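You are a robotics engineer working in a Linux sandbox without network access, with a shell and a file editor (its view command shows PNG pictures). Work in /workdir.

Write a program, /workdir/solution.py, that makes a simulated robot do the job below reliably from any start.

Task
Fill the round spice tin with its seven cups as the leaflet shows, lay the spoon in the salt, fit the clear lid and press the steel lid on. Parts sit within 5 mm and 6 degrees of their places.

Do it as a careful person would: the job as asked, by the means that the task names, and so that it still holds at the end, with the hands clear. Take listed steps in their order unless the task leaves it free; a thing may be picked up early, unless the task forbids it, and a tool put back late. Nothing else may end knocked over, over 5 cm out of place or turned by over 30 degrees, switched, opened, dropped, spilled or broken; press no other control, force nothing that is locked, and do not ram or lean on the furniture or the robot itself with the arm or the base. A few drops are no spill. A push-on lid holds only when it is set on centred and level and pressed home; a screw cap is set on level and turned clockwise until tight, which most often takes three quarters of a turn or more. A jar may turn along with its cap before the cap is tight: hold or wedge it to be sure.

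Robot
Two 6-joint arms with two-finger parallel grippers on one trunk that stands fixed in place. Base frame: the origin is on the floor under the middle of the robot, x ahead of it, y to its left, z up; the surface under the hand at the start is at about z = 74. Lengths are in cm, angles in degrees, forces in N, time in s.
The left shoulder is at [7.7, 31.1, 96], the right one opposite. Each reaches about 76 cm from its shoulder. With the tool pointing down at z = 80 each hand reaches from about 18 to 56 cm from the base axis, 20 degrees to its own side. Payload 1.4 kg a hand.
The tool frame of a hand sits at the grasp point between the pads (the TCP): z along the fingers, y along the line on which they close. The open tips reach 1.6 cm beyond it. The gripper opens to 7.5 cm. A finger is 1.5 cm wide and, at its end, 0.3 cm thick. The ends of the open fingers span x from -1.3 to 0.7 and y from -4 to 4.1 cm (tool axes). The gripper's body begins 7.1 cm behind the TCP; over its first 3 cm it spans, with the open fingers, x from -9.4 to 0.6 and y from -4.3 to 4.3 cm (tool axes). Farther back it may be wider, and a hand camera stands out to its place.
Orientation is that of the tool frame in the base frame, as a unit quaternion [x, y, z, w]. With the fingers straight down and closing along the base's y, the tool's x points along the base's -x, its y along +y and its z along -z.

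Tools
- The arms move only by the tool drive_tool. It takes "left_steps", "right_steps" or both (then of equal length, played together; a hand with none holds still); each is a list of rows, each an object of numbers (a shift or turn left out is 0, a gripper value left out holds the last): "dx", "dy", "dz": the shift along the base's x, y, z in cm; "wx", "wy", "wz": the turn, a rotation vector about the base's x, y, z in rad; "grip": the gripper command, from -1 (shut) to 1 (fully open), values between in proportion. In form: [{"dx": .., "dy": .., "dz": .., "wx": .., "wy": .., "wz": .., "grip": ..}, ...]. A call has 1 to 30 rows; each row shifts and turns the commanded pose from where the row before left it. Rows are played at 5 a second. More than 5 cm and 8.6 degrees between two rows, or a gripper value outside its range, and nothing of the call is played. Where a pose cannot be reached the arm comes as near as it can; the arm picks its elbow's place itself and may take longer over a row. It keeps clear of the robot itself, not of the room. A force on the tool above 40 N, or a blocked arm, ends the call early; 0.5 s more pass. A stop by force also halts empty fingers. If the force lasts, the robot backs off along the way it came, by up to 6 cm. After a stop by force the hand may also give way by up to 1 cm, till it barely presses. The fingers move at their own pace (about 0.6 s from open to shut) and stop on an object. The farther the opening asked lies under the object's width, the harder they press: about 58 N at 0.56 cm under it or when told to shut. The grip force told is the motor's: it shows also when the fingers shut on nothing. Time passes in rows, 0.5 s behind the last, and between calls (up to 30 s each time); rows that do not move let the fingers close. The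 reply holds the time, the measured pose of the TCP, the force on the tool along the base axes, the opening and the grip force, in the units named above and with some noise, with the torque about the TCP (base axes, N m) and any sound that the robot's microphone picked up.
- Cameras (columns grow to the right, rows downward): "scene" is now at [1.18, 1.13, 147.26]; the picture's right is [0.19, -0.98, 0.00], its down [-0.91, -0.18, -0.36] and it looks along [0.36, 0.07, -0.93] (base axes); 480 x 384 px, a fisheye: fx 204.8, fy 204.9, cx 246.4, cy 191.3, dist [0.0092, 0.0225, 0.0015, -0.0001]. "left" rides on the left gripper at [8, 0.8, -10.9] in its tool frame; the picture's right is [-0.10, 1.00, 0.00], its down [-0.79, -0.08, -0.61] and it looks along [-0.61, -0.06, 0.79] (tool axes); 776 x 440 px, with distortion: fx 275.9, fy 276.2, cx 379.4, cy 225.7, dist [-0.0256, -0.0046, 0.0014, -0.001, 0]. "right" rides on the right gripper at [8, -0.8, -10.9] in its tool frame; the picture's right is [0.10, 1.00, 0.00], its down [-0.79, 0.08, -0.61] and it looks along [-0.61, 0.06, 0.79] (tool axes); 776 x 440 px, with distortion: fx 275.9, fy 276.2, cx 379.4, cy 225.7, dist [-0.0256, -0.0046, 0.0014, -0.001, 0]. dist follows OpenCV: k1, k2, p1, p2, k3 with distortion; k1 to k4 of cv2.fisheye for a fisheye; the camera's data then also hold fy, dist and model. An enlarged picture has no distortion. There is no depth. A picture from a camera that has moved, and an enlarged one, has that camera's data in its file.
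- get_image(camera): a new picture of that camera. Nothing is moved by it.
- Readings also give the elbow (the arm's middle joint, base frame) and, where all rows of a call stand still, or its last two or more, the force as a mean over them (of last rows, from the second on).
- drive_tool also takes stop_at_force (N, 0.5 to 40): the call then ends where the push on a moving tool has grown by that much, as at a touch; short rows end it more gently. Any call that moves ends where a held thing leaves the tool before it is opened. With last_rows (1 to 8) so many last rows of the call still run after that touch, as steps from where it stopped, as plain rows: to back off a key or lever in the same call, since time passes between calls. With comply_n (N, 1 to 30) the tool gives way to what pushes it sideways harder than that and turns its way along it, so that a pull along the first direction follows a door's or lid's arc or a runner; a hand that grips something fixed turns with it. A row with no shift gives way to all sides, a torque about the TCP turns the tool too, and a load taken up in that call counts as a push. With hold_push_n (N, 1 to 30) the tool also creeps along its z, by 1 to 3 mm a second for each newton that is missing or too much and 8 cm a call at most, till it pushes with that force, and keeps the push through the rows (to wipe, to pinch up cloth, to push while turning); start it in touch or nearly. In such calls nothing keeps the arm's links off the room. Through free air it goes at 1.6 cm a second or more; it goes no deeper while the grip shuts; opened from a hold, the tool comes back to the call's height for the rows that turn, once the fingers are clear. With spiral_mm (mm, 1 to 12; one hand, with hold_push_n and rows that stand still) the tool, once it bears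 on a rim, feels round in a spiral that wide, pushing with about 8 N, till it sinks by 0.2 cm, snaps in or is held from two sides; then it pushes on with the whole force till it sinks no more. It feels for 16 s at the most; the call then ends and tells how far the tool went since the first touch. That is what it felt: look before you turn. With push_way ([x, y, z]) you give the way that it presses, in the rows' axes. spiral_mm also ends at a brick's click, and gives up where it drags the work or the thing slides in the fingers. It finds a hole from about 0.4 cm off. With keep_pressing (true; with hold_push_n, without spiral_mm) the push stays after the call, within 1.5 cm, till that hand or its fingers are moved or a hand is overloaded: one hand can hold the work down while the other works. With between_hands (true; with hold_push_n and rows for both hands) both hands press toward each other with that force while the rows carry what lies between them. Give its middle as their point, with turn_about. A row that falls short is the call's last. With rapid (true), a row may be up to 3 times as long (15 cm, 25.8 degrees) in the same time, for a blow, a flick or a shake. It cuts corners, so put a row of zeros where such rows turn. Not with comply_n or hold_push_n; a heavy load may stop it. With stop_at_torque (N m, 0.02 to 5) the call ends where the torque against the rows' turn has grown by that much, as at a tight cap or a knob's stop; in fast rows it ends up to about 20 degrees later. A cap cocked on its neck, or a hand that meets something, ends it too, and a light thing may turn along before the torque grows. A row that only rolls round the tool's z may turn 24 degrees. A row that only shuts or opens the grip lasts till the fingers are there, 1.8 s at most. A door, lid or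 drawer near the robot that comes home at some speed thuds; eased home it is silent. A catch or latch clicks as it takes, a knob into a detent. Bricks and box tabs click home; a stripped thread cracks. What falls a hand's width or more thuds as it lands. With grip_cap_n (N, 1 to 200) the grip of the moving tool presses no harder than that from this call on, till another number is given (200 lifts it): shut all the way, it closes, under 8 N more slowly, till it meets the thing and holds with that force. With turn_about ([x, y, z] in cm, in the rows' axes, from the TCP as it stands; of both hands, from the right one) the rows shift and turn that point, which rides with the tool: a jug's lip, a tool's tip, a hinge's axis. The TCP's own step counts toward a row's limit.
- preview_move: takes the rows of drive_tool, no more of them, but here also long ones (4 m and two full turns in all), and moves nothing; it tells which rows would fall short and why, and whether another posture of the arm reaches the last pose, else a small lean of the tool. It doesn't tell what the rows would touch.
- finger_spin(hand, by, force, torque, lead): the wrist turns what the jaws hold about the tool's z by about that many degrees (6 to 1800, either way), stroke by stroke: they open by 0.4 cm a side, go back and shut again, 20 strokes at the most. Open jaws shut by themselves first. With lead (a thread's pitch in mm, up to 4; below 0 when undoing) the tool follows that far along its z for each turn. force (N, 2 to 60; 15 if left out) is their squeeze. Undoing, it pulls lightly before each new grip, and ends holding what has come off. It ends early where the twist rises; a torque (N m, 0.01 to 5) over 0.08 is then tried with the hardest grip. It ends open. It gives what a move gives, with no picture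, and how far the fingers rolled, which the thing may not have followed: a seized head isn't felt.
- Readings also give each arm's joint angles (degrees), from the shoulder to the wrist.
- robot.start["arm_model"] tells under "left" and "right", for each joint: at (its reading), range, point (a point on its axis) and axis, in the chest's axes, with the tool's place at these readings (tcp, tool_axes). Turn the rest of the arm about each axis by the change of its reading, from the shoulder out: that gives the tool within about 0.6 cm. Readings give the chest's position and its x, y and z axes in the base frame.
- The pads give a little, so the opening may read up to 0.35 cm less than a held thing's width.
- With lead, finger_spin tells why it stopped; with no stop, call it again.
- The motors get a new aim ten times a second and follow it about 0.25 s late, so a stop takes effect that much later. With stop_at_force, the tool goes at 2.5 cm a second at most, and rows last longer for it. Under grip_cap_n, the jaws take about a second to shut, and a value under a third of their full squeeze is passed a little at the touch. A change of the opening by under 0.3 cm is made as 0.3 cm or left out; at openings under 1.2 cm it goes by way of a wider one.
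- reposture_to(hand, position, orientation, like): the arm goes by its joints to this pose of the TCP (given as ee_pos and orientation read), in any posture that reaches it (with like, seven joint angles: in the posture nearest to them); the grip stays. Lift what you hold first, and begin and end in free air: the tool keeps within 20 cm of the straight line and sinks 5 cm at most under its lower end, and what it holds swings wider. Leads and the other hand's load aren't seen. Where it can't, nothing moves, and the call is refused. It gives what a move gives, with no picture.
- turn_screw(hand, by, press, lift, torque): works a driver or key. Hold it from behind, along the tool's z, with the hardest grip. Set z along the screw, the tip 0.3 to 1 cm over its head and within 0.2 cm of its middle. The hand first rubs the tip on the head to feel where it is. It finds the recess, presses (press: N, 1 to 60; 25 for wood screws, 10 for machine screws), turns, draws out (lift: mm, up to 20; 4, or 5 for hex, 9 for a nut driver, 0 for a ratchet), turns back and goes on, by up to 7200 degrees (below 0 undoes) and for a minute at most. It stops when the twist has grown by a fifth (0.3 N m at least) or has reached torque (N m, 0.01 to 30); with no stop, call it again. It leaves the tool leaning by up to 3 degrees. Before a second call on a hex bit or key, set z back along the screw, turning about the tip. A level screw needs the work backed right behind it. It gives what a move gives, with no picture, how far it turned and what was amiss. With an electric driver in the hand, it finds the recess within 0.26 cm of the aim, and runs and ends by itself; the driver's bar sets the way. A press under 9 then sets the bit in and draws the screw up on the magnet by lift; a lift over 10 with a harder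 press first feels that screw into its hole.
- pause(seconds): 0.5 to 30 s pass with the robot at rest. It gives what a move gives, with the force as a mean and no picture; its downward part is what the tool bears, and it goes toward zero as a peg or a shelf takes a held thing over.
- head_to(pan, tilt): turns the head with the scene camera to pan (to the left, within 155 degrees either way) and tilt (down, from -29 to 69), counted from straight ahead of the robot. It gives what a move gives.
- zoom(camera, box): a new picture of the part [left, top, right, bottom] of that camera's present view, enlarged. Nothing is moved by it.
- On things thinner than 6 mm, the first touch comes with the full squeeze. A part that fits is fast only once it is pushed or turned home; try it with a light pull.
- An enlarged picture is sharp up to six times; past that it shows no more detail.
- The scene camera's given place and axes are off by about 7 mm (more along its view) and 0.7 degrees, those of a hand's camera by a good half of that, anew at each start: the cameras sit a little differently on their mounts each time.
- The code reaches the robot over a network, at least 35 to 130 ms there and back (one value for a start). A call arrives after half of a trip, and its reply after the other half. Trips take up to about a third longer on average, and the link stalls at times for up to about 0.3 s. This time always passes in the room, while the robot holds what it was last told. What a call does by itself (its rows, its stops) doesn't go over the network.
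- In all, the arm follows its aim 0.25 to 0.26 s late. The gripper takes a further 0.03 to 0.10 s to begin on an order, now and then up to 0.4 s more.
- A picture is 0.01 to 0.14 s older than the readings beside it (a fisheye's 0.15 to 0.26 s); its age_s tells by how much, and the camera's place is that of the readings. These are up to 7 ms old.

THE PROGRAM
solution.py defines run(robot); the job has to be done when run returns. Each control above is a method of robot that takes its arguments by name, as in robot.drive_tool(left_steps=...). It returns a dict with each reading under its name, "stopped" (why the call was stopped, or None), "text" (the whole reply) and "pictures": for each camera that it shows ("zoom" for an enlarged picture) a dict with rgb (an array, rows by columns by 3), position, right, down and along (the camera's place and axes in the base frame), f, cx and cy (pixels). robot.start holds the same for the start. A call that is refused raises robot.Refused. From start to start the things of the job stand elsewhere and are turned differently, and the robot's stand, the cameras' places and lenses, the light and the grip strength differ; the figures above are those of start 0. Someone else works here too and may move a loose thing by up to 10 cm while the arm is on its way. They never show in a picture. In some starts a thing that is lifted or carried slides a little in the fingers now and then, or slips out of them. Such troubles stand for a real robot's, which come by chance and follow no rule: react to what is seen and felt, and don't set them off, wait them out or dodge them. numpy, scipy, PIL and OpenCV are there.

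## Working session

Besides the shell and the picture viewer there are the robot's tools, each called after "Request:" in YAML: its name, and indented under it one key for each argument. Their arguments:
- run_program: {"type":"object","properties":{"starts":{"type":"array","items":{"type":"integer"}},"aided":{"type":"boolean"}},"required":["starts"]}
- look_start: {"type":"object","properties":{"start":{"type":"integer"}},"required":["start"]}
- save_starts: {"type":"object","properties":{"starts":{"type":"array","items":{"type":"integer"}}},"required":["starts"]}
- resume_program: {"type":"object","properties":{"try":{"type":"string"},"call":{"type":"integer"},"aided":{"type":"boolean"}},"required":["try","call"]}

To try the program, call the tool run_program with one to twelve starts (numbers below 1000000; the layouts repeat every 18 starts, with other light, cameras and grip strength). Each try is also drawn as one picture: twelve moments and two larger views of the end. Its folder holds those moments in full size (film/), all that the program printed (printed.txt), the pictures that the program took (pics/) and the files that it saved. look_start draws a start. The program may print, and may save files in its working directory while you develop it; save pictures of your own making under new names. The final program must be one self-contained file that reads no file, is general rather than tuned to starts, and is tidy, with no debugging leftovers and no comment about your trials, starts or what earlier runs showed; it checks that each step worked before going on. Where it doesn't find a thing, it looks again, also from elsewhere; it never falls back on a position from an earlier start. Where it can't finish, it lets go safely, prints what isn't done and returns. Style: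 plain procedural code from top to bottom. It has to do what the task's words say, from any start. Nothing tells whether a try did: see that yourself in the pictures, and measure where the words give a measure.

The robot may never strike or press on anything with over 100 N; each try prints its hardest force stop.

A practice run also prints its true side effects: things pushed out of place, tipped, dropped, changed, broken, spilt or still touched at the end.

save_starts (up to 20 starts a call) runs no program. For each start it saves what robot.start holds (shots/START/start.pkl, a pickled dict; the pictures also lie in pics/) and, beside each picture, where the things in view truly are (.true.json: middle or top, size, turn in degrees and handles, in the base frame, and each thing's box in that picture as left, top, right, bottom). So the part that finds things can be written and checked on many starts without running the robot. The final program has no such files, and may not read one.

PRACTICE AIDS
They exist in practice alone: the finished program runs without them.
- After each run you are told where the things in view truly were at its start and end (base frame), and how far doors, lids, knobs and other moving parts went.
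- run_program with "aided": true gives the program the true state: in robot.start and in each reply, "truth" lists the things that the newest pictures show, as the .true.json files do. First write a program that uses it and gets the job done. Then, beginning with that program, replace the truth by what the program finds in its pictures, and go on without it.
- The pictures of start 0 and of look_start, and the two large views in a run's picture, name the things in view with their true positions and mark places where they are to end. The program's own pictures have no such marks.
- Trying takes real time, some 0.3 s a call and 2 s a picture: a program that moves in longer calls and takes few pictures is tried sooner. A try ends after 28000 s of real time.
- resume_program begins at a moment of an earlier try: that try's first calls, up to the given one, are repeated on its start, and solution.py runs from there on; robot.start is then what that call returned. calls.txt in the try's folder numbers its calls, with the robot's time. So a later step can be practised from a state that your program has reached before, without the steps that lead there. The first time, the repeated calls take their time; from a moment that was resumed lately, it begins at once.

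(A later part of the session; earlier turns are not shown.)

```bash
cd /workdir && wc -l src/* && cat src/10_base.py src/25_survey.py
```

```text
   35 src/05_dbg.txt
  179 src/10_base.py
  196 src/20_vision.py
   87 src/22_things.py
  151 src/24_motion.py
  230 src/25_survey.py
  112 src/30_hand.py
  130 src/40_plan.py
  193 src/50_handle.py
   95 src/60_cups.py
  131 src/70_spoon.py
  128 src/80_lids.py
   55 src/90_run.py
 1722 total
"""Fill the round spice tin as its leaflet shows, lay the spoon in the salt and put both lids on.

The head camera finds the things. Every grip and every setting down is then steered by the hand's
own camera, which measures the round rims against the fingertips. Lengths are in cm.
"""
import cv2
import numpy as np
from scipy.optimize import linear_sum_assignment
from scipy.spatial.transform import Rotation

UP, ZERO = np.array([0.0, 0.0, 1.0]), np.zeros(3)
HANDS = ("left", "right")
TABLE_Z = 74.0
SURVEY_X, SURVEY_Y = (12, 84), (-88, 56)

# The parts.
CUP_R, CUP_H, CUP_WALL = 2.7, 4.0, 0.14
TIN_R, TIN_H, TIN_WALL, TIN_FLOOR = 8.86, 6.8, 0.11, 0.3
BOARD_HALF, BOARD_H = 14.0, 0.8
BOWL_R, HANDLE_END, HANDLE_HALF, SPOON_H = 1.05, 3.35, 0.4, 0.9
SALT_DEPTH = 1.85

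# A lid's top above its lower edge, its knob above that top, and the top above the tin's rim once it is on.
LIDS = {"clear lid": {"top": 0.4, "knob": 1.7, "home": -2.1}, "steel lid": {"top": 1.35, "knob": 1.75, "home": 0.45}}
KNOB_WIDTH, SKIRT_OVERLAP = 2.0, 0.9

# Colours, as tones() gives them; wood is anything less blue than WOOD.
SPICE_TONES = {"salt": (4.9, -0.02, -0.04), "fennel": (4.11, -0.48, -0.5), "chilli": (3.66, -1.23, 0.52),
               "turmeric": (4.11, -1.69, -0.66), "cumin": (3.68, -0.57, -0.05),
               "coriander": (4.34, -0.5, -0.16), "mustard": (3.34, -0.05, 0.01)}
WOOD = -0.22

# The leaflet: the salt first, in the middle; then the ring, by bearing from straight ahead.
RING_R = 5.73
RING = {"fennel": 120, "chilli": 60, "turmeric": 0, "cumin": 300, "coriander": 240, "mustard": 180}
CUPS = ("salt",) + tuple(RING)
SPOON_BEARING = -90

# A finger, in tool axes: its straight edge, its end, and how it widens and thickens from there.
EDGE_X, END_Z, END_WIDTH, END_THICK, WIDENS, THICKENS = 0.7, 1.6, 1.07, 0.3, 0.89, 0.17
OPEN, SPREAD = 7.5, 3.95

# Moving and looking. SLACK: how far each joint, in degrees, trails its command by friction.
HIGH = 89.0
TRUNK_X, TRUNK_H = 15.0, 12.0
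SLACK = np.array([0.17, 0.35, 0.1, 0.12, 0.17, 0.2])
STILL = {"dx": 0.0}
HEAD_POSES = ((-3, 56), (12, 50), (-18, 62))


# ---------------------------------------------------------------- geometry

def unit(v):
    v = np.asarray(v, float)
    return v / np.maximum(np.linalg.norm(v, axis=-1, keepdims=True), 1e-12)


def dot(a, b):
    return (a * b).sum(-1)


def size(v):
    return float(np.linalg.norm(v))


def turn(vector):
    return Rotation.from_rotvec(vector).as_matrix()


def turn_vector(rot):
    return Rotation.from_matrix(rot).as_rotvec()


def angle(a, b):
    return float(np.degrees(np.arccos(np.clip(unit(a) @ unit(b), -1, 1))))


def swing(a, b):
    """The least turn that takes direction a to direction b."""
    return turn(unit(np.cross(a, b)) * np.radians(angle(a, b)))


def heading(degrees):
    a = np.radians(degrees)
    return np.stack([np.cos(a), np.sin(a), 0 * a], -1)


def spin(degrees):
    return turn(np.radians(degrees) * UP)


def bearing(v):
    return float(np.degrees(np.arctan2(v[1], v[0])))


def wrap(degrees):
    return (degrees + 180) % 360 - 180


def level(v):
    return np.asarray(v) * [1, 1, 0]


def basis(normal):
    u = unit(np.cross([0.0, 1.0, 0.0], normal))
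    return u, np.cross(normal, u)


def circle(centre, normal, radius, count):
    a = np.arange(count)[:, None] * 2 * np.pi / count
    u, v = basis(normal)
    return centre[..., None, :] + radius * (np.cos(a) * u[..., None, :] + np.sin(a) * v[..., None, :])


def tool_turn(yaw, pitch):
    """The tool pointing down with its camera behind, then pitched ahead and turned to this heading."""
    ahead, c, s = heading(yaw), np.cos(np.radians(pitch)), np.sin(np.radians(pitch))
    return np.stack([-c * ahead - s * UP, np.cross(UP, ahead), s * ahead - c * UP], -1)


def climb(score, limits):
    """The best point within +-limits, by a random search that narrows."""
    rng = np.random.default_rng(0)
    x = rng.uniform(-1, 1, (12000, len(limits))) * limits
    x = x[np.argsort(-score(x))[:24]]
    for spread in np.geomspace(0.15, 0.007, 14):
        y = x[:, None] + rng.normal(size=(len(x), 30, len(limits))) * limits * spread
        y[:, 0] = x
        s = score(y.reshape(-1, len(limits))).reshape(len(x), -1)
        x = y[np.arange(len(x)), s.argmax(1)]
    return x[s.max(1).argmax()]


# ---------------------------------------------------------------- the arms

def read_arm(model, chest):
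    """An arm's six moving joints and the lengths of its links."""
    used = [0, 1, 3, 4, 5, 6]
    arm = {key: np.array(model[key], float)[used] for key in ("at", "range", "point", "axis")}
    arm.update(point=arm["point"] + chest, axis=unit(arm["axis"]), home=np.array(model["tcp"]) + chest,
               home_rot=Rotation.from_matrix(np.array(model["tool_axes"]).T).as_matrix())
    tcp, rot, points = forward(arm, [0, 0, 90, 0, 90, 0])
    wrist = np.array([points[4][0], points[4][1], points[5][2]])
    fore = points[3] - points[2]
    arm.update(shoulder=np.array([*points[0][:2], points[1][2]]), stand_off=points[1][0] - points[0][0],
               upper=size(points[2] - points[1]), fore=size(fore), crank=np.arctan2(fore[2], fore[0]),
               link=wrist[0] - points[3][0], wrist=rot.T @ (wrist - tcp), sense=np.sign(arm["axis"][0][2]))
    return arm


def forward(arm, angles):
    """The tool's position and turn at these joint angles, and a point on each joint's axis."""
    rot, shift, points = np.eye(3), np.zeros(3), []
    for point, axis, at, q in zip(arm["point"], arm["axis"], arm["at"], angles):
        points.append(rot @ point + shift)
        step = turn(rot @ axis * np.radians(q - at))
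        rot, shift = step @ rot, step @ (shift - points[-1]) + points[-1]
    return rot @ arm["home"] + shift, rot @ arm["home_rot"], points


def inverse(arm, pos, rot):
    """Joint angles for poses, and the room left to the nearest limit (below 0: out of reach)."""
    wrist = pos + rot @ arm["wrist"] - arm["shoulder"]
    out, z = unit(level(wrist)), rot[..., 2]
    dip = np.arctan2(-z[..., 2], dot(z, out))
    x = dot(wrist, out) - arm["stand_off"] - arm["link"] * np.cos(dip)
    h = wrist[..., 2] + arm["link"] * np.sin(dip)
    a, b, span = arm["upper"], arm["fore"], np.hypot(x, h)
    bend = np.arccos(np.clip((span ** 2 - a * a - b * b) / (2 * a * b), -1, 1))
    lean = np.arctan2(x, h) - np.arctan2(b * np.sin(bend), a + b * np.cos(bend))
    elbow = bend + arm["crank"]
    under = -np.sin(dip)[..., None] * out - np.cos(dip)[..., None] * UP
    q = np.stack([arm["sense"] * np.arctan2(out[..., 1], out[..., 0]), lean, elbow,
                  dip - lean - elbow + np.pi / 2,
                  np.pi / 2 - arm["sense"] * np.arcsin(np.clip(dot(z, np.cross(UP, out)), -1, 1)),
                  arm["sense"] * np.arctan2(-dot(rot[..., 1], under), dot(rot[..., 0], under))], -1)
    q = np.degrees(q)
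    room = np.minimum(q - arm["range"][:, 0], arm["range"][:, 1] - q).min(-1)
    return q, np.minimum(room, 6 * (a + b - span))


# ---------------------------------------------------------------- the head camera

def scene_view(w, points):
    head = w["lens"]["scene"]
    picture = zoom_on(w, "scene", head["position"], camera_axes(head), points)
    view = new_view(picture, picture["position"] - w["head_error"], camera_axes(picture))
    keep(view)  #DBG
    return view


def plan_view(eye, views):
    """The whole table, as a camera at the head's place would show it looking straight down."""
    x, y = np.mgrid[SURVEY_X[1]:SURVEY_X[0]:-0.09, SURVEY_Y[1]:SURVEY_Y[0]:-0.09]
    points, rgb = np.stack([x, y, 0 * x + 77], -1), np.zeros(x.shape + (3,), np.uint8)
    inmost = np.full(x.shape, -1e9)
    for view in views:
        px = project(view, points)
        inside = np.minimum(px, np.array(view["rgb"].shape[1::-1]) - px).min(-1)
        rgb[inside > inmost] = sample(view["rgb"], px)[inside > inmost]
        inmost = np.maximum(inside, inmost)
    picture = {"rgb": rgb, "f": (eye[2] - 77) / 0.09,
               "cx": (SURVEY_Y[1] - eye[1]) / 0.09, "cy": (SURVEY_X[1] - eye[0]) / 0.09}
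    return new_view(picture, eye, -np.eye(3)[[1, 0, 2]])


def at_height(view, px, z):
    """The point at this height that a pixel shows."""
    ray = np.r_[(px - view["middle"]) / view["f"], 1] @ view["axes"]
    return view["eye"] + ray * (z - view["eye"][2]) / ray[2]


def peaks(score, count, spacing):
    """The pixels where a map is highest, one from each hill."""
    score, found = score.copy(), []
    for _ in range(count):
        found.append(np.unravel_index(score.argmax(), score.shape)[::-1])
        cv2.circle(score, [int(v) for v in found[-1]], spacing, -9, -1)
    return np.array(found)


def likely_places(plan, kind, z, count, yaws=(0,)):
    """Where in the plan view a thing's outline, in one of these headings, meets most edges."""
    maps, middle, scores = widened(edge_maps(plan), 3), np.array([45, 10, z]), []
    maps = maps - 0.5 * np.array([cv2.blur(m, (21, 21)) for m in maps])
    pad = np.pad(maps, ((0, 0), (130, 130), (130, 130)))
    for yaw in yaws:
        outline = outline_of(new_thing(kind, middle, spin(yaw)))
        points, _, across = edges_of(plan, outline[::max(len(outline) // 40, 1)] * [[1], [1], [0]])
        spots = np.round((project(plan, points) - project(plan, middle)) / 2).astype(int) + 130
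        scores.append(sum(pad[way, v:v + maps.shape[1], u:u + maps.shape[2]]
                          for way, (u, v) in zip(way_of(across), spots)))
    return [new_thing(kind, at_height(plan, 2 * np.array([u, v]), z), spin(yaws[np.argmax([s[v, u] for s in scores])]))
            for u, v in peaks(np.max(scores, 0), count, 18)]


def slid_to(view, thing, z):
    """The thing, moved along the line of sight to this height."""
    return dict(thing, centre=at_height(view, project(view, thing["centre"]), z))


def tone_round(view, thing, radii):
    return tone_at(view, np.concatenate([circle(thing["centre"], thing["rot"][:, 2], r, 24) for r in radii]))


def on_wood(view, thing, radii):
    return tone_round(view, thing, radii)[1] < WOOD


def best_fit(view, guesses, limits, least):
    best = max((fit_thing(view, guess, limits) for guess in guesses), key=lambda t: t["cover"], default=None)
    return best if best and best["cover"] > least else None


def apart(a, b):
    return size(level(a - b))


def in_tin(w, place):
    return apart(place, w["tin"]["centre"]) < TIN_R


def beyond_board(w, places):
    """How far places lie outside the board's edge; below 0 they are on it."""
    return np.abs((places - w["board"]["centre"]) @ w["board"]["rot"][:, :2]).max(-1) - BOARD_HALF


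def ground_at(w, place):
    return TABLE_Z + BOARD_H * (beyond_board(w, place) < 0)


def bare_spots(w, plan):
    """Spots on the board, and on the table from its near corner to the tin, that show bare wood."""
    board, steps = w["board"], np.linspace(-1, 1, 5) * (BOARD_HALF - 4.5)
    tin_y = (w["tin"]["centre"] - board["centre"]) @ board["rot"][:, 1]
    spots = [[x, y, 0] for x in steps for y in steps]
    spots += [[1 - BOARD_HALF, y * np.sign(tin_y), -BOARD_H] for y in np.arange(BOARD_HALF + 5, abs(tin_y) + 5, 4)]
    spots = board["centre"] + spots @ board["rot"].T
    woods = [sample(plan["tones"], project(plan, circle(spot, UP, 3.6, 24))[None])[0, :, 1] < WOOD for spot in spots]
    return [spot for spot, wood in zip(spots, woods) if wood.mean() > 0.8]


def find_tin(w, plan):
    """Find the tin and the board; the tin's known height also tells how high the camera is."""
    guesses = [guess for guess in likely_places(plan, "tin", TABLE_Z + TIN_H, 3)
               if "tin" not in w or apart(guess["centre"], w["tin"]["centre"]) < 13]
    tin = best_fit(plan, guesses, (1, 1, 2.5, 0, 0, 0), 0.45)
    if not tin:
        return False
    w["head_error"] = (tin["centre"][2] - TABLE_Z - TIN_H) * UP
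    plan["eye"] = plan["eye"] - w["head_error"]
    w["tin"] = dict(tin, centre=tin["centre"] - w["head_error"])
    guesses = [guess for guess in likely_places(plan, "board", TABLE_Z + BOARD_H, 3, range(-45, 45, 3))
               if on_wood(plan, guess, (4, 8, 12))]
    board = best_fit(plan, guesses[:1], (1, 1, 1, 0, 0, 3), 0.3)
    if board:
        w["board"] = slid_to(plan, board, TABLE_Z + BOARD_H)
        w["spots"] = bare_spots(w, plan)
    return bool(board)


def rim_in_sight(w, cup, eye):
    """As much of the rim of a cup in the tin as shows over the tin's wall."""
    rim, top = outline_of(cup), w["tin"]["centre"]
    passing = eye + (rim[:, 0] - eye) * (top[2] - eye[2]) / (cup["centre"][2] - eye[2])
    return rim[np.linalg.norm(passing - top, axis=1) < TIN_R - 0.3]


def standing(w, plan, cup):
    """A cup that was roughly found, set upright on its ground unless the picture shows that it leans."""
    if not in_tin(w, cup["centre"]):
        if tilt_of(cup) > 7:
            return slid_to(plan, cup, TABLE_Z + BOARD_H / 2 + CUP_H)
        return slid_to(plan, new_thing("cup", cup["centre"]), ground_at(w, cup["centre"]) + CUP_H)
    upright = slid_to(plan, new_thing("cup", cup["centre"]), TABLE_Z + TIN_FLOOR + CUP_H)
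    rim = moved(rim_in_sight(w, upright, plan["eye"]), np.eye(3), -upright["centre"])
    seen = fit_thing(plan, dict(upright, outline=rim), (0.8, 0.8, 0, 0, 0, 0))
    dbg("   standing", "%.2f %.2f %.0f" % (cup["cover"], seen["cover"], tilt_of(cup)), seen["centre"] - w["tin"]["centre"])  #DBG
    if tilt_of(cup) > 7 and seen["cover"] < cup["cover"] - 0.2:
        return slid_to(plan, cup, upright["centre"][2] + 1)
    return dict(seen, outline=cup["outline"])


def find_cups(w, plan):
    """Find the seven cups by their rims and tell them apart by the colours of their spices."""
    cups = [fit_thing(plan, guess, (0.7, 0.7, 1.2, 22, 22, 0)) for guess in likely_places(plan, "cup", 78.4, 16)
            if in_tin(w, guess["centre"]) or on_wood(plan, guess, (3.5, 4.2))]
    seen = np.array([tone_round(plan, cup, (0.6, 1.2, 1.7)) for cup in cups]).reshape(-1, 3)
    doubt, cast = np.array([max(0.6 - cup["cover"], 0) for cup in cups]), ZERO
    for _ in range(3):
        errors = seen - np.array([SPICE_TONES[name] for name in CUPS])[:, None]
        costs = np.linalg.norm((errors - cast) * [0.4, 1, 1.5], axis=-1) + doubt + 0.02 * np.arange(len(cups))
        names, chosen = linear_sum_assignment(costs)
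        cast = np.median(errors[names, chosen], 0)
    dbg("cups", costs[names, chosen], chosen, np.array([cups[k]["cover"] for k in chosen]), cast)  #DBG
    w["cups"] = {CUPS[name]: standing(w, plan, cups[k]) for name, k in zip(names, chosen) if costs[name, k] < 0.65}
    return len(w["cups"]) == len(CUPS)


def grey_patches(view, place, count):
    """Points at the height of a place where the picture has grey patches the size of the spoon's bowl."""
    scale = view["f"] / ((place - view["eye"]) @ view["axes"][2])
    blue = cv2.GaussianBlur(view["tones"][..., 1], (0, 0), 0.25 * scale)
    patches = cv2.morphologyEx(blue, cv2.MORPH_TOPHAT, np.ones((int(2.6 * scale) | 1,) * 2, np.uint8))
    patches = cv2.GaussianBlur(patches, (0, 0), 0.35 * scale)
    return [at_height(view, px, place[2]) for px in peaks(patches, count, int(1.5 * scale))]


def fit_spoon(view, bowls, yaws, depth):
    """The spoon with its bowl at one of these places, by its outline and by the grey within its bowl."""
    guesses = [new_thing("spoon", bowl, spin(yaw) @ turn([roll, 0, 0]))
               for bowl in bowls for yaw in yaws for roll in (-0.7, 0, 0.7)]
    spoons = [fit_thing(view, guess, (0.6, 0.6, depth, 24, 18, 18)) for guess in guesses]
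    for spoon in spoons:
        out = heading(np.linspace(45, 315, 24)) @ spoon["rot"].T
        inside, outside = sample(view["tones"], project(view, spoon["centre"] + [0.8 * out, 1.35 * out]))[..., 1]
        spoon["cover"] = 0.7 * spoon["cover"] + 0.3 * np.clip((inside - outside) / 0.3, 0, 1).mean()
    best = max(spoons, key=lambda spoon: spoon["cover"], default=None)
    return best if best and best["cover"] > 0.55 else None


def find_spoon(w, plan):
    """Find the spoon on the board or on the table round the board and the tin. A place where a hand's
    camera has looked for it in vain counts for less."""
    tin = w["tin"]["centre"]
    bowls = [bowl for bowl in grey_patches(plan, w["board"]["centre"] + 0.5 * UP, 90)
             if min(apart(bowl, tin), apart(at_height(plan, project(plan, bowl), tin[2]), tin)) > TIN_R + 0.8
             and (beyond_board(w, bowl) < 14 or apart(bowl, tin) < 24)
             and on_wood(plan, new_thing("spoon", bowl), (1.8, 2.4))
             and all(apart(bowl, cup["centre"]) > CUP_R + 2 for cup in w["cups"].values())]
    spoons = filter(None, (fit_spoon(plan, [bowl], range(0, 360, 30), 0.1) for bowl in bowls[:3]))
    w["spoon"] = max(spoons, default=None, key=lambda spoon: spoon["cover"] - 0.15 * sum(
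        apart(spoon["centre"], place) < 2 for place in w["no spoon"]))
    return bool(w["spoon"])


def find_lid(w, plan, kind):
    """Find a lid that lies outside the tin."""
    guesses = [guess for guess in likely_places(plan, kind, TABLE_Z + 0.5 + LIDS[kind]["top"], 4)
               if apart(guess["centre"], w["tin"]["centre"]) > 2 * TIN_R - 2]
    guesses = [guess for guess in guesses if has_knob(plan, guess, kind)]
    w[kind] = best_fit(plan, guesses, (1, 1, 1.5, 4, 4, 0), 0.5)
    return bool(w[kind])


def has_knob(view, lid, kind):
    knob = dict(lid, centre=lid["centre"] + 0.6 * LIDS[kind]["knob"] * UP)
    return tone_round(view, knob, (0.3, 0.6))[0] < tone_round(view, knob, (2.5, 3.5))[0] - 0.2


def survey(w, find=None, *what):
    """Picture the whole table and find the tin and what is asked for; if need be, with the head turned."""
    for hand in HANDS:
        park(w, w[hand])
    for pan, tilt in HEAD_POSES:
        if w["head"] != (pan, tilt):
            w["robot"].head_to(pan=pan, tilt=tilt)
            w["robot"].pause(seconds=0.5)
            w["head"], w["lens"]["scene"] = (pan, tilt), w["robot"].get_image(camera="scene")["pictures"]["scene"]
        w["head_error"] = ZERO
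        tiles = [scene_view(w, np.array([[x + a, y + b, 77.0] for a in (-1, 18, 37) for b in (-1, 18, 37)]))
                 for x in range(*SURVEY_X, 36) for y in range(*SURVEY_Y, 36)]
        del VIEWS[-8:]  #DBG
        plan = plan_view(tiles[0]["eye"], tiles)
        keep(plan)  #DBG
        if find_tin(w, plan) and (not find or find(w, plan, *what)):
            return True
        dbg("SURVEY FAILED")  #DBG
    return False
```

```bash
cd /workdir && cat t47.py t48.py; ls
```

```text
from lib import *
import glob,re,json
def plans():
    for d in sorted(glob.glob('runs/0[123]*_start*/views.pkl')):
        s=int(re.search(r'start(\d+)',d).group(1))
        try: V=pickle.load(open(d,'rb'))
        except Exception: continue
        if not V: continue
        im=cv2.imdecode(V[0]['jpg'],1)
        if im.shape[1]<1500 or 'head_to' not in open(d.replace('views.pkl','calls.txt')).read()[:400]: continue
        yield d,s,V[0],im
if __name__=='__main__':
    out={}
    for d,s,v,im in plans(): out[s]=(v,)
    pickle.dump(out,open('/tmp/plans.pkl','wb')); print(len(out),sorted(out))
from lib import *
import json
P=pickle.load(open('/tmp/plans.pkl','rb'))
def plan_of(s):
    v=P[s][0]
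    return new_view({"rgb":cv2.imdecode(v['jpg'],1),"f":v['f'],"cx":v['middle'][0],"cy":v['middle'][1]},v['eye'].copy(),v['axes'])
def truth_of(s):
    T={}
    for c in ('left','right','scene'):
        for t in json.load(open(f'shots/{s%18}/pics/000_{c}.true.json'))['things']: T[t['name']]=t
    return T
if __name__=='__main__':
    R=[]
    for s in P:
        p=plan_of(s); T=truth_of(s); tin=np.array(T['round spice tin']['centre'])*[1,1,0]
        def t(pts): return tone_at(p,np.array(pts).reshape(-1,3))
        x,y=np.mgrid[-1:1:15j,-1:1:15j]; g=np.stack([x,y,0*x],-1)
        allt=np.median(p['tones'][::8,::8].reshape(-1,3),0)
        ring_=t(np.concatenate([circle(tin+74*UP,UP,r,60) for r in (12,14,16,18)]))
        table=t(tin+74*UP+[-14,0,0]+g*[2,6,0])
        board=t(tin+74.8*UP+[-2,28,0]+g*[9,9,0])
        leaf=t(tin+77*UP+[31,0,0]+g*[2,10,0])
        mat=t(tin+74.5*UP+[-6,-30,0]+g*[6,10,0])
        R.append(np.r_[ring_,table-ring_,board-ring_,leaf-ring_,mat-ring_,allt-ring_])
    R=np.array(R)
    for k,n in enumerate('ring table board leaf mat all'.split()):
        r=R[:,3*k:3*k+3]; print(n,'mean',r.mean(0),'sd',r.std(0),'min',r.min(0),'max',r.max(0))
    print(sorted(zip(R[:,1].round(2).tolist(),P)))
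build.py
data.py
ed.py
f1.py
lg.sh
lib.py
lib0.py
log.txt
mont.py
old
oldlib.py
pics
runs
shots
show.py
solution.py
src
start0
sv.sh
t1.py
t10.py
t11.py
t12.py
t13.py
t14.py
t15.py
t16.py
t17.py
t18.py
t19.py
t2.py
t20.py
t21.py
t22.py
t23.py
t24.py
t25.py
t3.py
t30.py
t31.py
t32.py
t33.py
t34.py
t35.py
t36.py
t37.py
t38.py
t39.py
t4.py
t40.py
t41.py
t42.py
t43.py
t44.py
t45.py
t46.py
t47.py
t48.py
t5.py
t6.py
t7.py
t8.py
t9.py
tab.py
vis.py
x1.py
x10.py
x11.py
x12.py
x2.py
x3.py
x4.py
x5.py
x6.py
x7.py
x8.py
x9.py
```

```bash
cd /workdir && cat src/20_vision.py src/22_things.py src/30_hand.py
```

```text
# ---------------------------------------------------------------- pictures

def camera_axes(picture):
    return Rotation.from_matrix([picture[key] for key in ("right", "down", "along")]).as_matrix()


def tones(rgb):
    """Brightness and two colour differences, on a log scale so that the light matters little."""
    mix = np.float32([[0.33, -1, 0.6], [0.34, 0, -1.2], [0.33, 1, 0.6]])
    return np.log(rgb.astype(np.float32) + 14) @ mix


def new_view(picture, eye, axes):
    return {"rgb": picture["rgb"], "tones": cv2.GaussianBlur(tones(picture["rgb"]), (0, 0), 0.7), "edges": None,
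            "eye": eye, "axes": axes, "f": picture["f"], "middle": np.array([picture["cx"], picture["cy"]])}


def project(view, points):
    p = (points - view["eye"]) @ view["axes"].T
    return view["middle"] + view["f"] * p[..., :2] / np.maximum(p[..., 2:], 1e-3)


def in_view(view, px, margin=0):
    return ((px >= margin) & (px <= np.array(view["rgb"].shape[1::-1]) - 1 - margin)).all(-1)


def sample(image, px):
    px = np.clip(px, -1e4, 1e4).astype(np.float32)
    return cv2.remap(image, px[..., 0], px[..., 1], cv2.INTER_LINEAR, borderMode=cv2.BORDER_REPLICATE)


def zoom_on(w, camera, eye, axes, points):
    """An enlarged picture that holds these points, for a camera at this pose."""
    lens = w["lens"][camera]
    p = (points - eye) @ axes.T
    off = np.maximum(np.linalg.norm(p[:, :2], axis=1), 1e-6)
    theta = np.arctan2(off, p[:, 2])
    spread = theta * (1 + 0.02 * theta ** 2) if camera == "scene" else np.tan(np.minimum(theta, 1.3))
    px = [lens["cx"], lens["cy"]] + lens["f"] * p[:, :2] * (spread / off)[:, None]
    whole = np.array(lens["rgb"].shape[1::-1], float)
    px = np.clip(px, 0, whole)
    half = np.clip((px.max(0) - px.min(0)) / 2, 24, whole / 2)
    half = np.clip(half, half.max() / 1.75, whole / 2)
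    middle = np.clip((px.max(0) + px.min(0)) / 2, half, whole - half)
    box = [int(v) for v in np.r_[np.ceil(middle - half), np.floor(middle + half)]]
    return listen(w, w["robot"].zoom(camera=camera, box=box))["pictures"]["zoom"]


def cropped(view, points):
    """The part of a view that holds these points."""
    px = np.clip(project(view, points), 0, view["rgb"].shape[1::-1])
    left, top = np.minimum(px.min(0), np.array(view["rgb"].shape[1::-1]) - 16).astype(int)
    right, bottom = np.maximum(px.max(0), [left + 16, top + 16]).astype(int)
    view.setdefault("marks", [])  #DBG
    part = dict(view, middle=view["middle"] - [left, top], edges=None)
    part.update({key: view[key][top:bottom, left:right] for key in ("rgb", "tones")})
    return part


def tone_at(view, points):
    return np.median(sample(view["tones"], project(view, points)[None])[0], 0)


def edge_maps(view):
    """At half size and for 8 directions across: how clearly a sharp edge passes each pixel."""
    if view["edges"] is None:
        sharp = view["tones"] - cv2.GaussianBlur(view["tones"], (0, 0), 2.5)
        gx, gy = cv2.Sobel(sharp, -1, 1, 0) / 4, cv2.Sobel(sharp, -1, 0, 1) / 4
        xx, xy, yy = (cv2.pyrDown((a * b) @ np.ones(3, np.float32)) for a, b in ((gx, gx), (gx, gy), (gy, gy)))
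        grain = 0.02 + 2 * cv2.blur(np.sqrt(np.maximum((xx + yy) / 2 - np.hypot((xx - yy) / 2, xy), 0)), (7, 7))
        edges, (v, u) = [], np.mgrid[-3:4, -3:4]
        for c, s, _ in heading(np.arange(8) * 22.5):
            stroke = np.exp(-(c * u + s * v) ** 2 - (c * v - s * u) ** 2 / 12)
            across = float(2 * (c * c - s * s)) * (xx - yy) + float(8 * c * s) * xy - xx - yy
            edges.append(np.sqrt(np.maximum(cv2.filter2D(across, -1, stroke / stroke.sum()), 0)))
        edges = np.array(edges)
        view["edges"] = np.float32(edges / (edges + grain))
    return view["edges"]


def way_of(across):
    return np.round(np.arctan2(across[:, 1], across[:, 0]) * 8 / np.pi).astype(int) % 8


def widened(maps, pixels):
    box = (int(pixels) | 1,) * 2
    return np.array([cv2.blur(cv2.dilate(m, np.ones(box, np.uint8)), box) for m in maps])


def edge_profiles(view, px, across, offsets):
    """How clearly an edge passes at these offsets from each point."""
    spots, along = px[:, None] + offsets[:, None] * across[:, None], across[:, None, ::-1] * [1, -1]
    tone = sum(sample(view["tones"], spots + k * along) for k in range(-3, 4, 2)) / 4
    step = np.roll(tone, -3, 1) - np.roll(tone, 3, 1)
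    step[:, :3] = step[:, -3:] = 0
    step = np.maximum(np.linalg.norm(step, axis=-1) - np.linalg.norm(np.median(step, 1, keepdims=True), axis=-1), 0)
    peak = cv2.dilate(step, np.ones((1, 11), np.uint8)) + 1e-6
    return (step / peak) ** 3 * peak ** 2 / (peak ** 2 + 0.05 ** 2) * in_view(view, spots, 3)


# ---------------------------------------------------------------- fitting outlines to pictures
# An outline is an array of points by 3 by 3: each point, the line's direction there, and half the
# width of the line, if it is a band with two edges such as the top of a thin wall.

def ring(centre, normal, radius, band=0.0, count=72):
    out = circle(np.zeros(3), normal, 1, count)
    return np.stack([centre + radius * out, np.cross(normal, out), band / 2 * out], 1)


def line(a, b, count):
    return np.array([[a + (b - a) * (k + 0.5) / count, unit(b - a), np.zeros(3)] for k in range(count)])


def moved(outline, rot, shift):
    result = outline @ rot.T
    result[:, 0] += shift
    return result


def edges_of(view, outline):
    """The outline's edges that are in view: (their points, offsets in pixels, directions across)."""
    outline = outline[in_view(view, project(view, outline[:, 0]), 4)]
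    points = outline[:, 0]
    px = project(view, points)
    across = unit(project(view, points + 0.01 * outline[:, 1]) - px)[:, ::-1] * [1, -1]
    half = np.abs(dot(project(view, points + outline[:, 2]) - px, across))
    band = outline[:, 2].any(1)
    half = (np.maximum(half, 1.1) * band)[:, None] * across
    return np.r_[points, points[band]], np.r_[half, -half[band]], np.r_[across, across[band]]


def fit_outline(view, outline, limits):
    """The turn and the shift that lay an outline on the picture's edges, and the share of it that the
    picture then bears out. limits: 3 in cm and 3 in degrees, along and about the outline's axes."""
    rng, limits = np.random.default_rng(0), np.r_[limits[:3], np.radians(limits[3:])] + 1e-6
    points, beside, across = edges_of(view, outline)
    if len(points) < 16:
        return np.eye(3), np.zeros(3), 0.0

    def pixels(x, points):
        x = x * limits
        return project(view, x[:, None, :3] + points @ turn(x[:, 3:]).transpose(0, 2, 1))

    def slopes(x):
        return dot(pixels(x + 1e-3 * np.eye(6), points) - pixels(x[None], points), across) / 1e-3

    def improve(x, score, spread, rounds):
        """Random steps, each of which moves the outline by about so many pixels."""
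        for _ in range(rounds):
            y = x[:, None] + rng.normal(size=(len(x), 32, 6)) / np.hypot(gains / spread, 4) @ modes
            y[:, 0] = x
            s = (score(y.reshape(-1, 6)).reshape(len(x), -1) - 0.01 * dot(y, y) - (np.abs(y) > 1.3).any(-1))
            x = y[np.arange(len(x)), s.argmax(1)]
        return x[np.argsort(-s.max(1))], s.max()

    def rough(x):
        px = np.clip((pixels(x, points[few]) + beside[few]) / 2 + 0.5, 0, np.array(maps.shape[:0:-1]) - 1).astype(int)
        return maps[way, px[..., 1], px[..., 0]].mean(1)

    _, gains, modes = np.linalg.svd(slopes(np.zeros(6)).T / np.sqrt(len(points)), full_matrices=False)
    few = np.unique(np.linspace(0, len(points) - 1, 91).astype(int))
    way, slack = way_of(across[few]), 2.0
    while np.prod(np.maximum(gains / slack, 1)) > 400:
        slack *= 1.6
    x, maps = rng.uniform(-1, 1, (6000, 6)), widened(edge_maps(view), slack)
    x[0] = 0
    x = x[np.argsort(0.01 * dot(x, x) - rough(x))[:64]]
    while slack > 1.9:
        maps = widened(edge_maps(view), slack)
        x = improve(x, rough, slack / 3, 3)[0][:max(len(x) * 2 // 3, 12)]
        slack /= 1.6

    def polish(x0, spreads):
        points, beside, across = edges
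        profiles = edge_profiles(view, pixels(x0[None], points)[0] + beside, across, np.arange(-40, 41) / 4)
        slope, x = slopes(x0), np.tile(x0, (6, 1))
        for spread in spreads:
            smooth = cv2.GaussianBlur(profiles, (21, 1), 0.5 + 2 * spread)
            x, best = improve(x, lambda y: smooth[np.arange(len(points)), np.clip(
                40.5 + 4 * (y - x0) @ slope, 0, 80).astype(int)].mean(1), spread, 3)
        return best, x[0], profiles[np.arange(len(points)), np.clip(40.5 + 4 * (x[0] - x0) @ slope, 0, 80).astype(int)]

    def renew(x):
        rot, shift = turn(x[3:] * limits[3:]), x[:3] * limits[:3]
        points, beside, across = edges_of(view, moved(outline, rot, shift))
        return (points - shift) @ rot, beside, across

    edges = points, beside, across = renew(x[0])
    if len(points) < 16:
        return np.eye(3), np.zeros(3), 0.0
    x = max((polish(start, (1.5, 0.8, 0.4)) for start in x[:6]), key=lambda result: result[0])[1]
    _, x, clear = polish(x, (0.5, 0.25, 0.12, 0.06))
    view.setdefault("marks", []).append((pixels(x[None], points)[0] + beside - view["middle"], clear > 0.25))  #DBG
    return turn(x[3:] * limits[3:]), x[:3] * limits[:3], float(np.minimum(2 * clear, 1).mean())


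# ---------------------------------------------------------------- things
# A thing is a dict with its "outline", its "centre" (the middle of its top) and its turn "rot".

def polygon(corners, spacing):
    corners = np.array(corners, float)
    return np.concatenate([line(a, b, int(size(b - a) / spacing) + 1) for a, b in zip(corners, corners[1:])])


def new_kind(outline, least, least_held=0, slides=None, turns=(1, 1, 0), seen_from=None):
    """least, least_held: the share of the outline that a picture must bear out. slides: how far the
    thing may move in the fingers, along and about its axes. turns: how well a turn about each axis
    shows. seen_from: gives the outline for a camera's place, where it depends on that."""
    return {"outline": outline, "least": least, "least_held": least_held, "slides": np.array(slides),
            "turns": np.array(turns), "seen_from": seen_from, "pivot": ZERO}


HANDLE = polygon([[BOWL_R, -HANDLE_HALF, 0], [HANDLE_END, -HANDLE_HALF, 0],
                  [HANDLE_END, HANDLE_HALF, 0], [BOWL_R, HANDLE_HALF, 0]], 0.1)
FOOT = polygon([[HANDLE_END, y * HANDLE_HALF, z * SPOON_H] for y, z in ((-1, 0), (-1, -1), (1, -1), (1, 0))], 0.12)
BOWL = np.concatenate([ring(z * UP, UP, r, 0, 40) for r, z in ((BOWL_R + 0.01, 0), (0.91, -0.62), (0.56, -SPOON_H))])
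DISC, BEVEL, SKIRT = ring(ZERO, UP, 8.74, 0, 130), ring(-0.33 * UP, UP, 9.06, 0, 130), ring(-1.33 * UP, UP, 9.06, 0, 70)


def spoon_from(eye):
    """The spoon's top and, from near by, as much of the bowl's silhouette and the foot as its handle lets show."""
    if size(eye) > 40:
        return np.r_[ring(ZERO, UP, BOWL_R - 0.04, 0.1, 28), HANDLE]
    bowl = BOWL[:, 0]
    flat = (bowl - eye) @ np.transpose(basis(unit(eye))) / ((eye - bowl) @ unit(eye))[:, None]
    hull = bowl[cv2.convexHull(np.float32(flat), returnPoints=False)[:, 0]]
    below = np.r_[polygon(np.r_[hull, hull[:1]], 0.15), FOOT]
    x, y, z = below[:, 0].T
    share = z / np.minimum(z - eye[2], -0.1)
    x, y = x + share * (eye[0] - x), y + share * (eye[1] - y)
    covered = (z > -0.05) | (x > 0) & (x < HANDLE_END) & (np.abs(y) < HANDLE_HALF + 0.05)
    return np.r_[ring(ZERO, UP, BOWL_R - 0.04, 0.1, 64), HANDLE, below[~covered]]


def steel_lid_from(eye):
    """The lid's top, and its bevel and skirt where they face the camera."""
    return np.concatenate([DISC] + [edge[dot(unit(level(edge[:, 0])) + slope * UP, eye - edge[:, 0]) >= 0]
                                    for edge, slope in ((BEVEL, 0.6), (SKIRT, -0.2))])


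KINDS = {
    "cup": new_kind(ring(ZERO, UP, CUP_R - CUP_WALL / 2, CUP_WALL, 60), 0.4, 0.7, (0.8, 0.2, 0.8, 5, 14, 0)),
    "tin": new_kind(ring(ZERO, UP, TIN_R - TIN_WALL / 2, TIN_WALL, 150), 0.33),
    "clear lid": new_kind(ring(ZERO, UP, 8.22, 0.46, 120), 0.35, 0.5, (0.8, 0.4, 0.8, 5, 10, 0)),
    "steel lid": new_kind(np.r_[DISC, BEVEL, SKIRT], 0.35, 0.5, (0.8, 0.4, 0.8, 5, 10, 0), seen_from=steel_lid_from),
    "board": new_kind(polygon(BOARD_HALF * np.sqrt(2) * heading(np.arange(45, 406, 90)), 1.4), 0.3),
    "spoon": new_kind(np.r_[BOWL, HANDLE, FOOT], 0.42, 0.5, (0.9, 0.2, 0.6, 10, 12, 0), (0.4, 0.4, 1), spoon_from)}


def new_thing(kind, centre, rot=np.eye(3)):
    return dict(KINDS[kind], centre=np.array(centre, float), rot=rot)


def outline_of(thing):
    return moved(thing["outline"], thing["rot"], thing["centre"])


def tilt_of(thing):
    return angle(thing["rot"][:, 2], UP)


def around(thing, limits):
    """Points that a picture must hold to show a thing anywhere within these limits."""
    points = thing["outline"][::3, 0]
    reach = np.add(limits[:3], 0.4 + np.abs(points).max() * np.radians(limits[5]))
    corners = reach * [[x, y, z] for x in (-1, 1) for y in (-1, 1) for z in (-0.7, 0.7)]
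    return thing["centre"] + (points[:, None] + corners).reshape(-1, 3) @ thing["rot"].T


def fit_thing(view, thing, limits, hidden=None):
    """The thing as the picture shows it, within limits along its own axes and about its pivot.
    hidden tells which points to leave out."""
    view, pivot = cropped(view, around(thing, limits)), thing["pivot"]
    eye = (view["eye"] - thing["centre"]) @ thing["rot"]
    outline = thing["seen_from"](eye) if thing["seen_from"] else thing["outline"]
    if hidden:
        outline = outline[~hidden(thing["centre"] + outline[:, 0] @ thing["rot"].T)]
    view.update(eye=eye - pivot, axes=view["axes"] @ thing["rot"])
    rot, shift, cover = fit_outline(view, moved(outline, np.eye(3), -pivot), limits)
    return dict(thing, centre=thing["centre"] + thing["rot"] @ (pivot + shift - rot @ pivot), rot=thing["rot"] @ rot,
                cover=cover)


# ---------------------------------------------------------------- the hand's camera

def hand_view(w, arm, points):
    """An enlarged picture of these points by the hand's camera."""
    pos, rot = pose_of(arm)
    picture = zoom_on(w, arm["hand"], pos + rot @ arm["eye"], arm["axes"] @ rot.T, points)
    arm["rot"] = camera_axes(picture).T @ arm["axes"]
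    arm["pos"] = picture["position"] - arm["rot"] @ arm["eye_as_read"]
    pos, rot = pose_of(arm)
    view = new_view(picture, pos + rot @ arm["eye"], arm["axes"] @ rot.T)
    keep(view)  #DBG
    return view


def finger_thickness(back):
    """How thick a finger is, this far back from its end."""
    return np.maximum(END_THICK + THICKENS * back, 0.42 * back - 0.2)


def finger_outline(gap):
    """The edges of both fingertips, in tool axes."""
    corners = np.array([[EDGE_X, gap / 2 + END_THICK + 1.6 * THICKENS, END_Z - 1.6],
                        [EDGE_X, gap / 2 + END_THICK, END_Z], [EDGE_X, gap / 2, END_Z],
                        [EDGE_X - END_WIDTH, gap / 2, END_Z], [EDGE_X - END_WIDTH - WIDENS, gap / 2, END_Z - 1]])
    one = np.concatenate([line(a, b, count) for a, b, count in zip(corners, corners[1:], (10, 6, 6, 6))])
    return np.r_[one, one * [1, -1, 1]]


def sight_fingers(w, arm):
    """Find where the camera sits on the hand from the outline of the open fingertips."""
    pos, rot = pose_of(arm)
    outline = finger_outline(arm["gap"])
    points = outline[:, 0]
    view = hand_view(w, arm, pos + np.r_[points * [1, 1.35, 1] + [1.5, 0, 1], points - [1.5, 0, 1]] @ rot.T)
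    view.update(eye=arm["eye_as_read"], axes=arm["axes"], tones=cv2.GaussianBlur(view["tones"], (0, 0), 1.0))
    across = unit(project(view, points + 0.01 * outline[:, 1]) - project(view, points))[:, ::-1] * [2.5, -2.5]
    arm["fingers"].append((view, points, across))

    def score(shifts):
        total = 0
        for seen, edge, out in arm["fingers"]:
            px = project(seen, edge - shifts[:, None])
            step = np.linalg.norm(sample(seen["tones"], px + out) - sample(seen["tones"], px - out), axis=-1)
            total = total + (step / (step + 0.6)).mean(1)
        return total

    shift = climb(score, [1.3, 1.3, 1.3])
    arm["eye"] = arm["eye_as_read"] + shift
    view["marks"].append((project(view, points - shift) - view["middle"], np.ones(len(points), bool)))  #DBG
    dbg("fingers", arm["hand"], shift, score(shift[None]) / len(arm["fingers"]))  #DBG


def correct(arm, seen, known):
    """Set the hand's pose right: what seemed to lie at one pose lies at another."""
    fix = known["rot"] @ seen["rot"].T
    dbg("   fix", (known["centre"] - seen["centre"]), np.degrees(turn_vector(fix)), "cover %.2f" % seen.get("cover", 0))  #DBG
    arm["offset"] = known["centre"] + fix @ (pose_of(arm)[0] - seen["centre"]) - arm["pos"]
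    arm["tilt"] = fix @ arm["tilt"]


def locate(w, arm, thing, reach, tilt):
    """Tie the hand's pose to a thing whose place is known. Tells whether the thing was seen."""
    limits = np.r_[reach, reach, 0.7 * reach + 0.1, tilt * thing["turns"]]
    seen = fit_thing(hand_view(w, arm, around(thing, limits)), thing, limits)
    if seen["cover"] > thing["least"]:
        correct(arm, seen, thing)
    else: dbg("NOT SEEN", seen["cover"], seen["centre"] - thing["centre"])  #DBG
    return seen["cover"] > thing["least"]


def tin_and_cups(w, arm):
    """The tin's rim and as much of its cups' rims as the hand's camera can see, as one thing."""
    pos, rot = pose_of(arm)
    tin, eye = w["tin"], pos + rot @ arm["eye"]
    rims = [rim_in_sight(w, cup, eye) for cup in w["cups"].values() if in_tin(w, cup["centre"])]
    ring_begun = any(apart(rim[:, 0].mean(0), tin["centre"]) > CUP_R for rim in rims if len(rim) > 15)
    return dict(tin, outline=moved(np.concatenate([outline_of(tin)] + rims), np.eye(3), -tin["centre"]), least=0.44,
                turns=np.array([1, 1, ring_begun]))


def held_thing(arm):
    pos, rot = pose_of(arm)
    return dict(arm["hold"], centre=pos + rot @ arm["hold"]["centre"], rot=rot @ arm["hold"]["rot"])


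def holding(arm):
    return arm["loaded"] and abs(arm["gap"] + 0.1 - arm["hold"]["width"]) < 0.4


def behind_fingers(arm, points):
    """Which points, given in tool axes, the fingers hide from the hand's camera or all but touch."""
    rays = points + np.linspace(0, 0.6, 60)[:, None, None] * (arm["eye"] - points)
    inset, out, back = EDGE_X - rays[..., 0], np.abs(rays[..., 1]) - arm["gap"] / 2, END_Z - rays[..., 2]
    return ((back > 0) & (inset > 0) & (inset < END_WIDTH + WIDENS * back)
            & (out > -0.1) & (out < finger_thickness(back))).any(0)


def sight_held(w, arm):
    """See how the thing lies in the fingers, if need be by a wider search. Tells whether it is there."""
    if not holding(arm):
        return False
    for limits in (arm["hold"]["slides"], 2 * arm["hold"]["slides"]):
        view = hand_view(w, arm, around(held_thing(arm), limits))
        pos, rot = pose_of(arm)
        seen = fit_thing(view, held_thing(arm), limits, lambda points: behind_fingers(arm, (points - pos) @ rot))
        dbg("   held", (seen["centre"] - pos) @ rot - arm["hold"]["centre"], np.degrees(turn_vector(arm["hold"]["rot"].T @ rot.T @ seen["rot"])), "cover %.2f" % seen["cover"], arm["gap"])  #DBG
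        if seen["cover"] > seen["least_held"]:
            arm["hold"] = dict(seen, centre=(seen["centre"] - pos) @ rot, rot=rot.T @ seen["rot"])
            break
    return True
```

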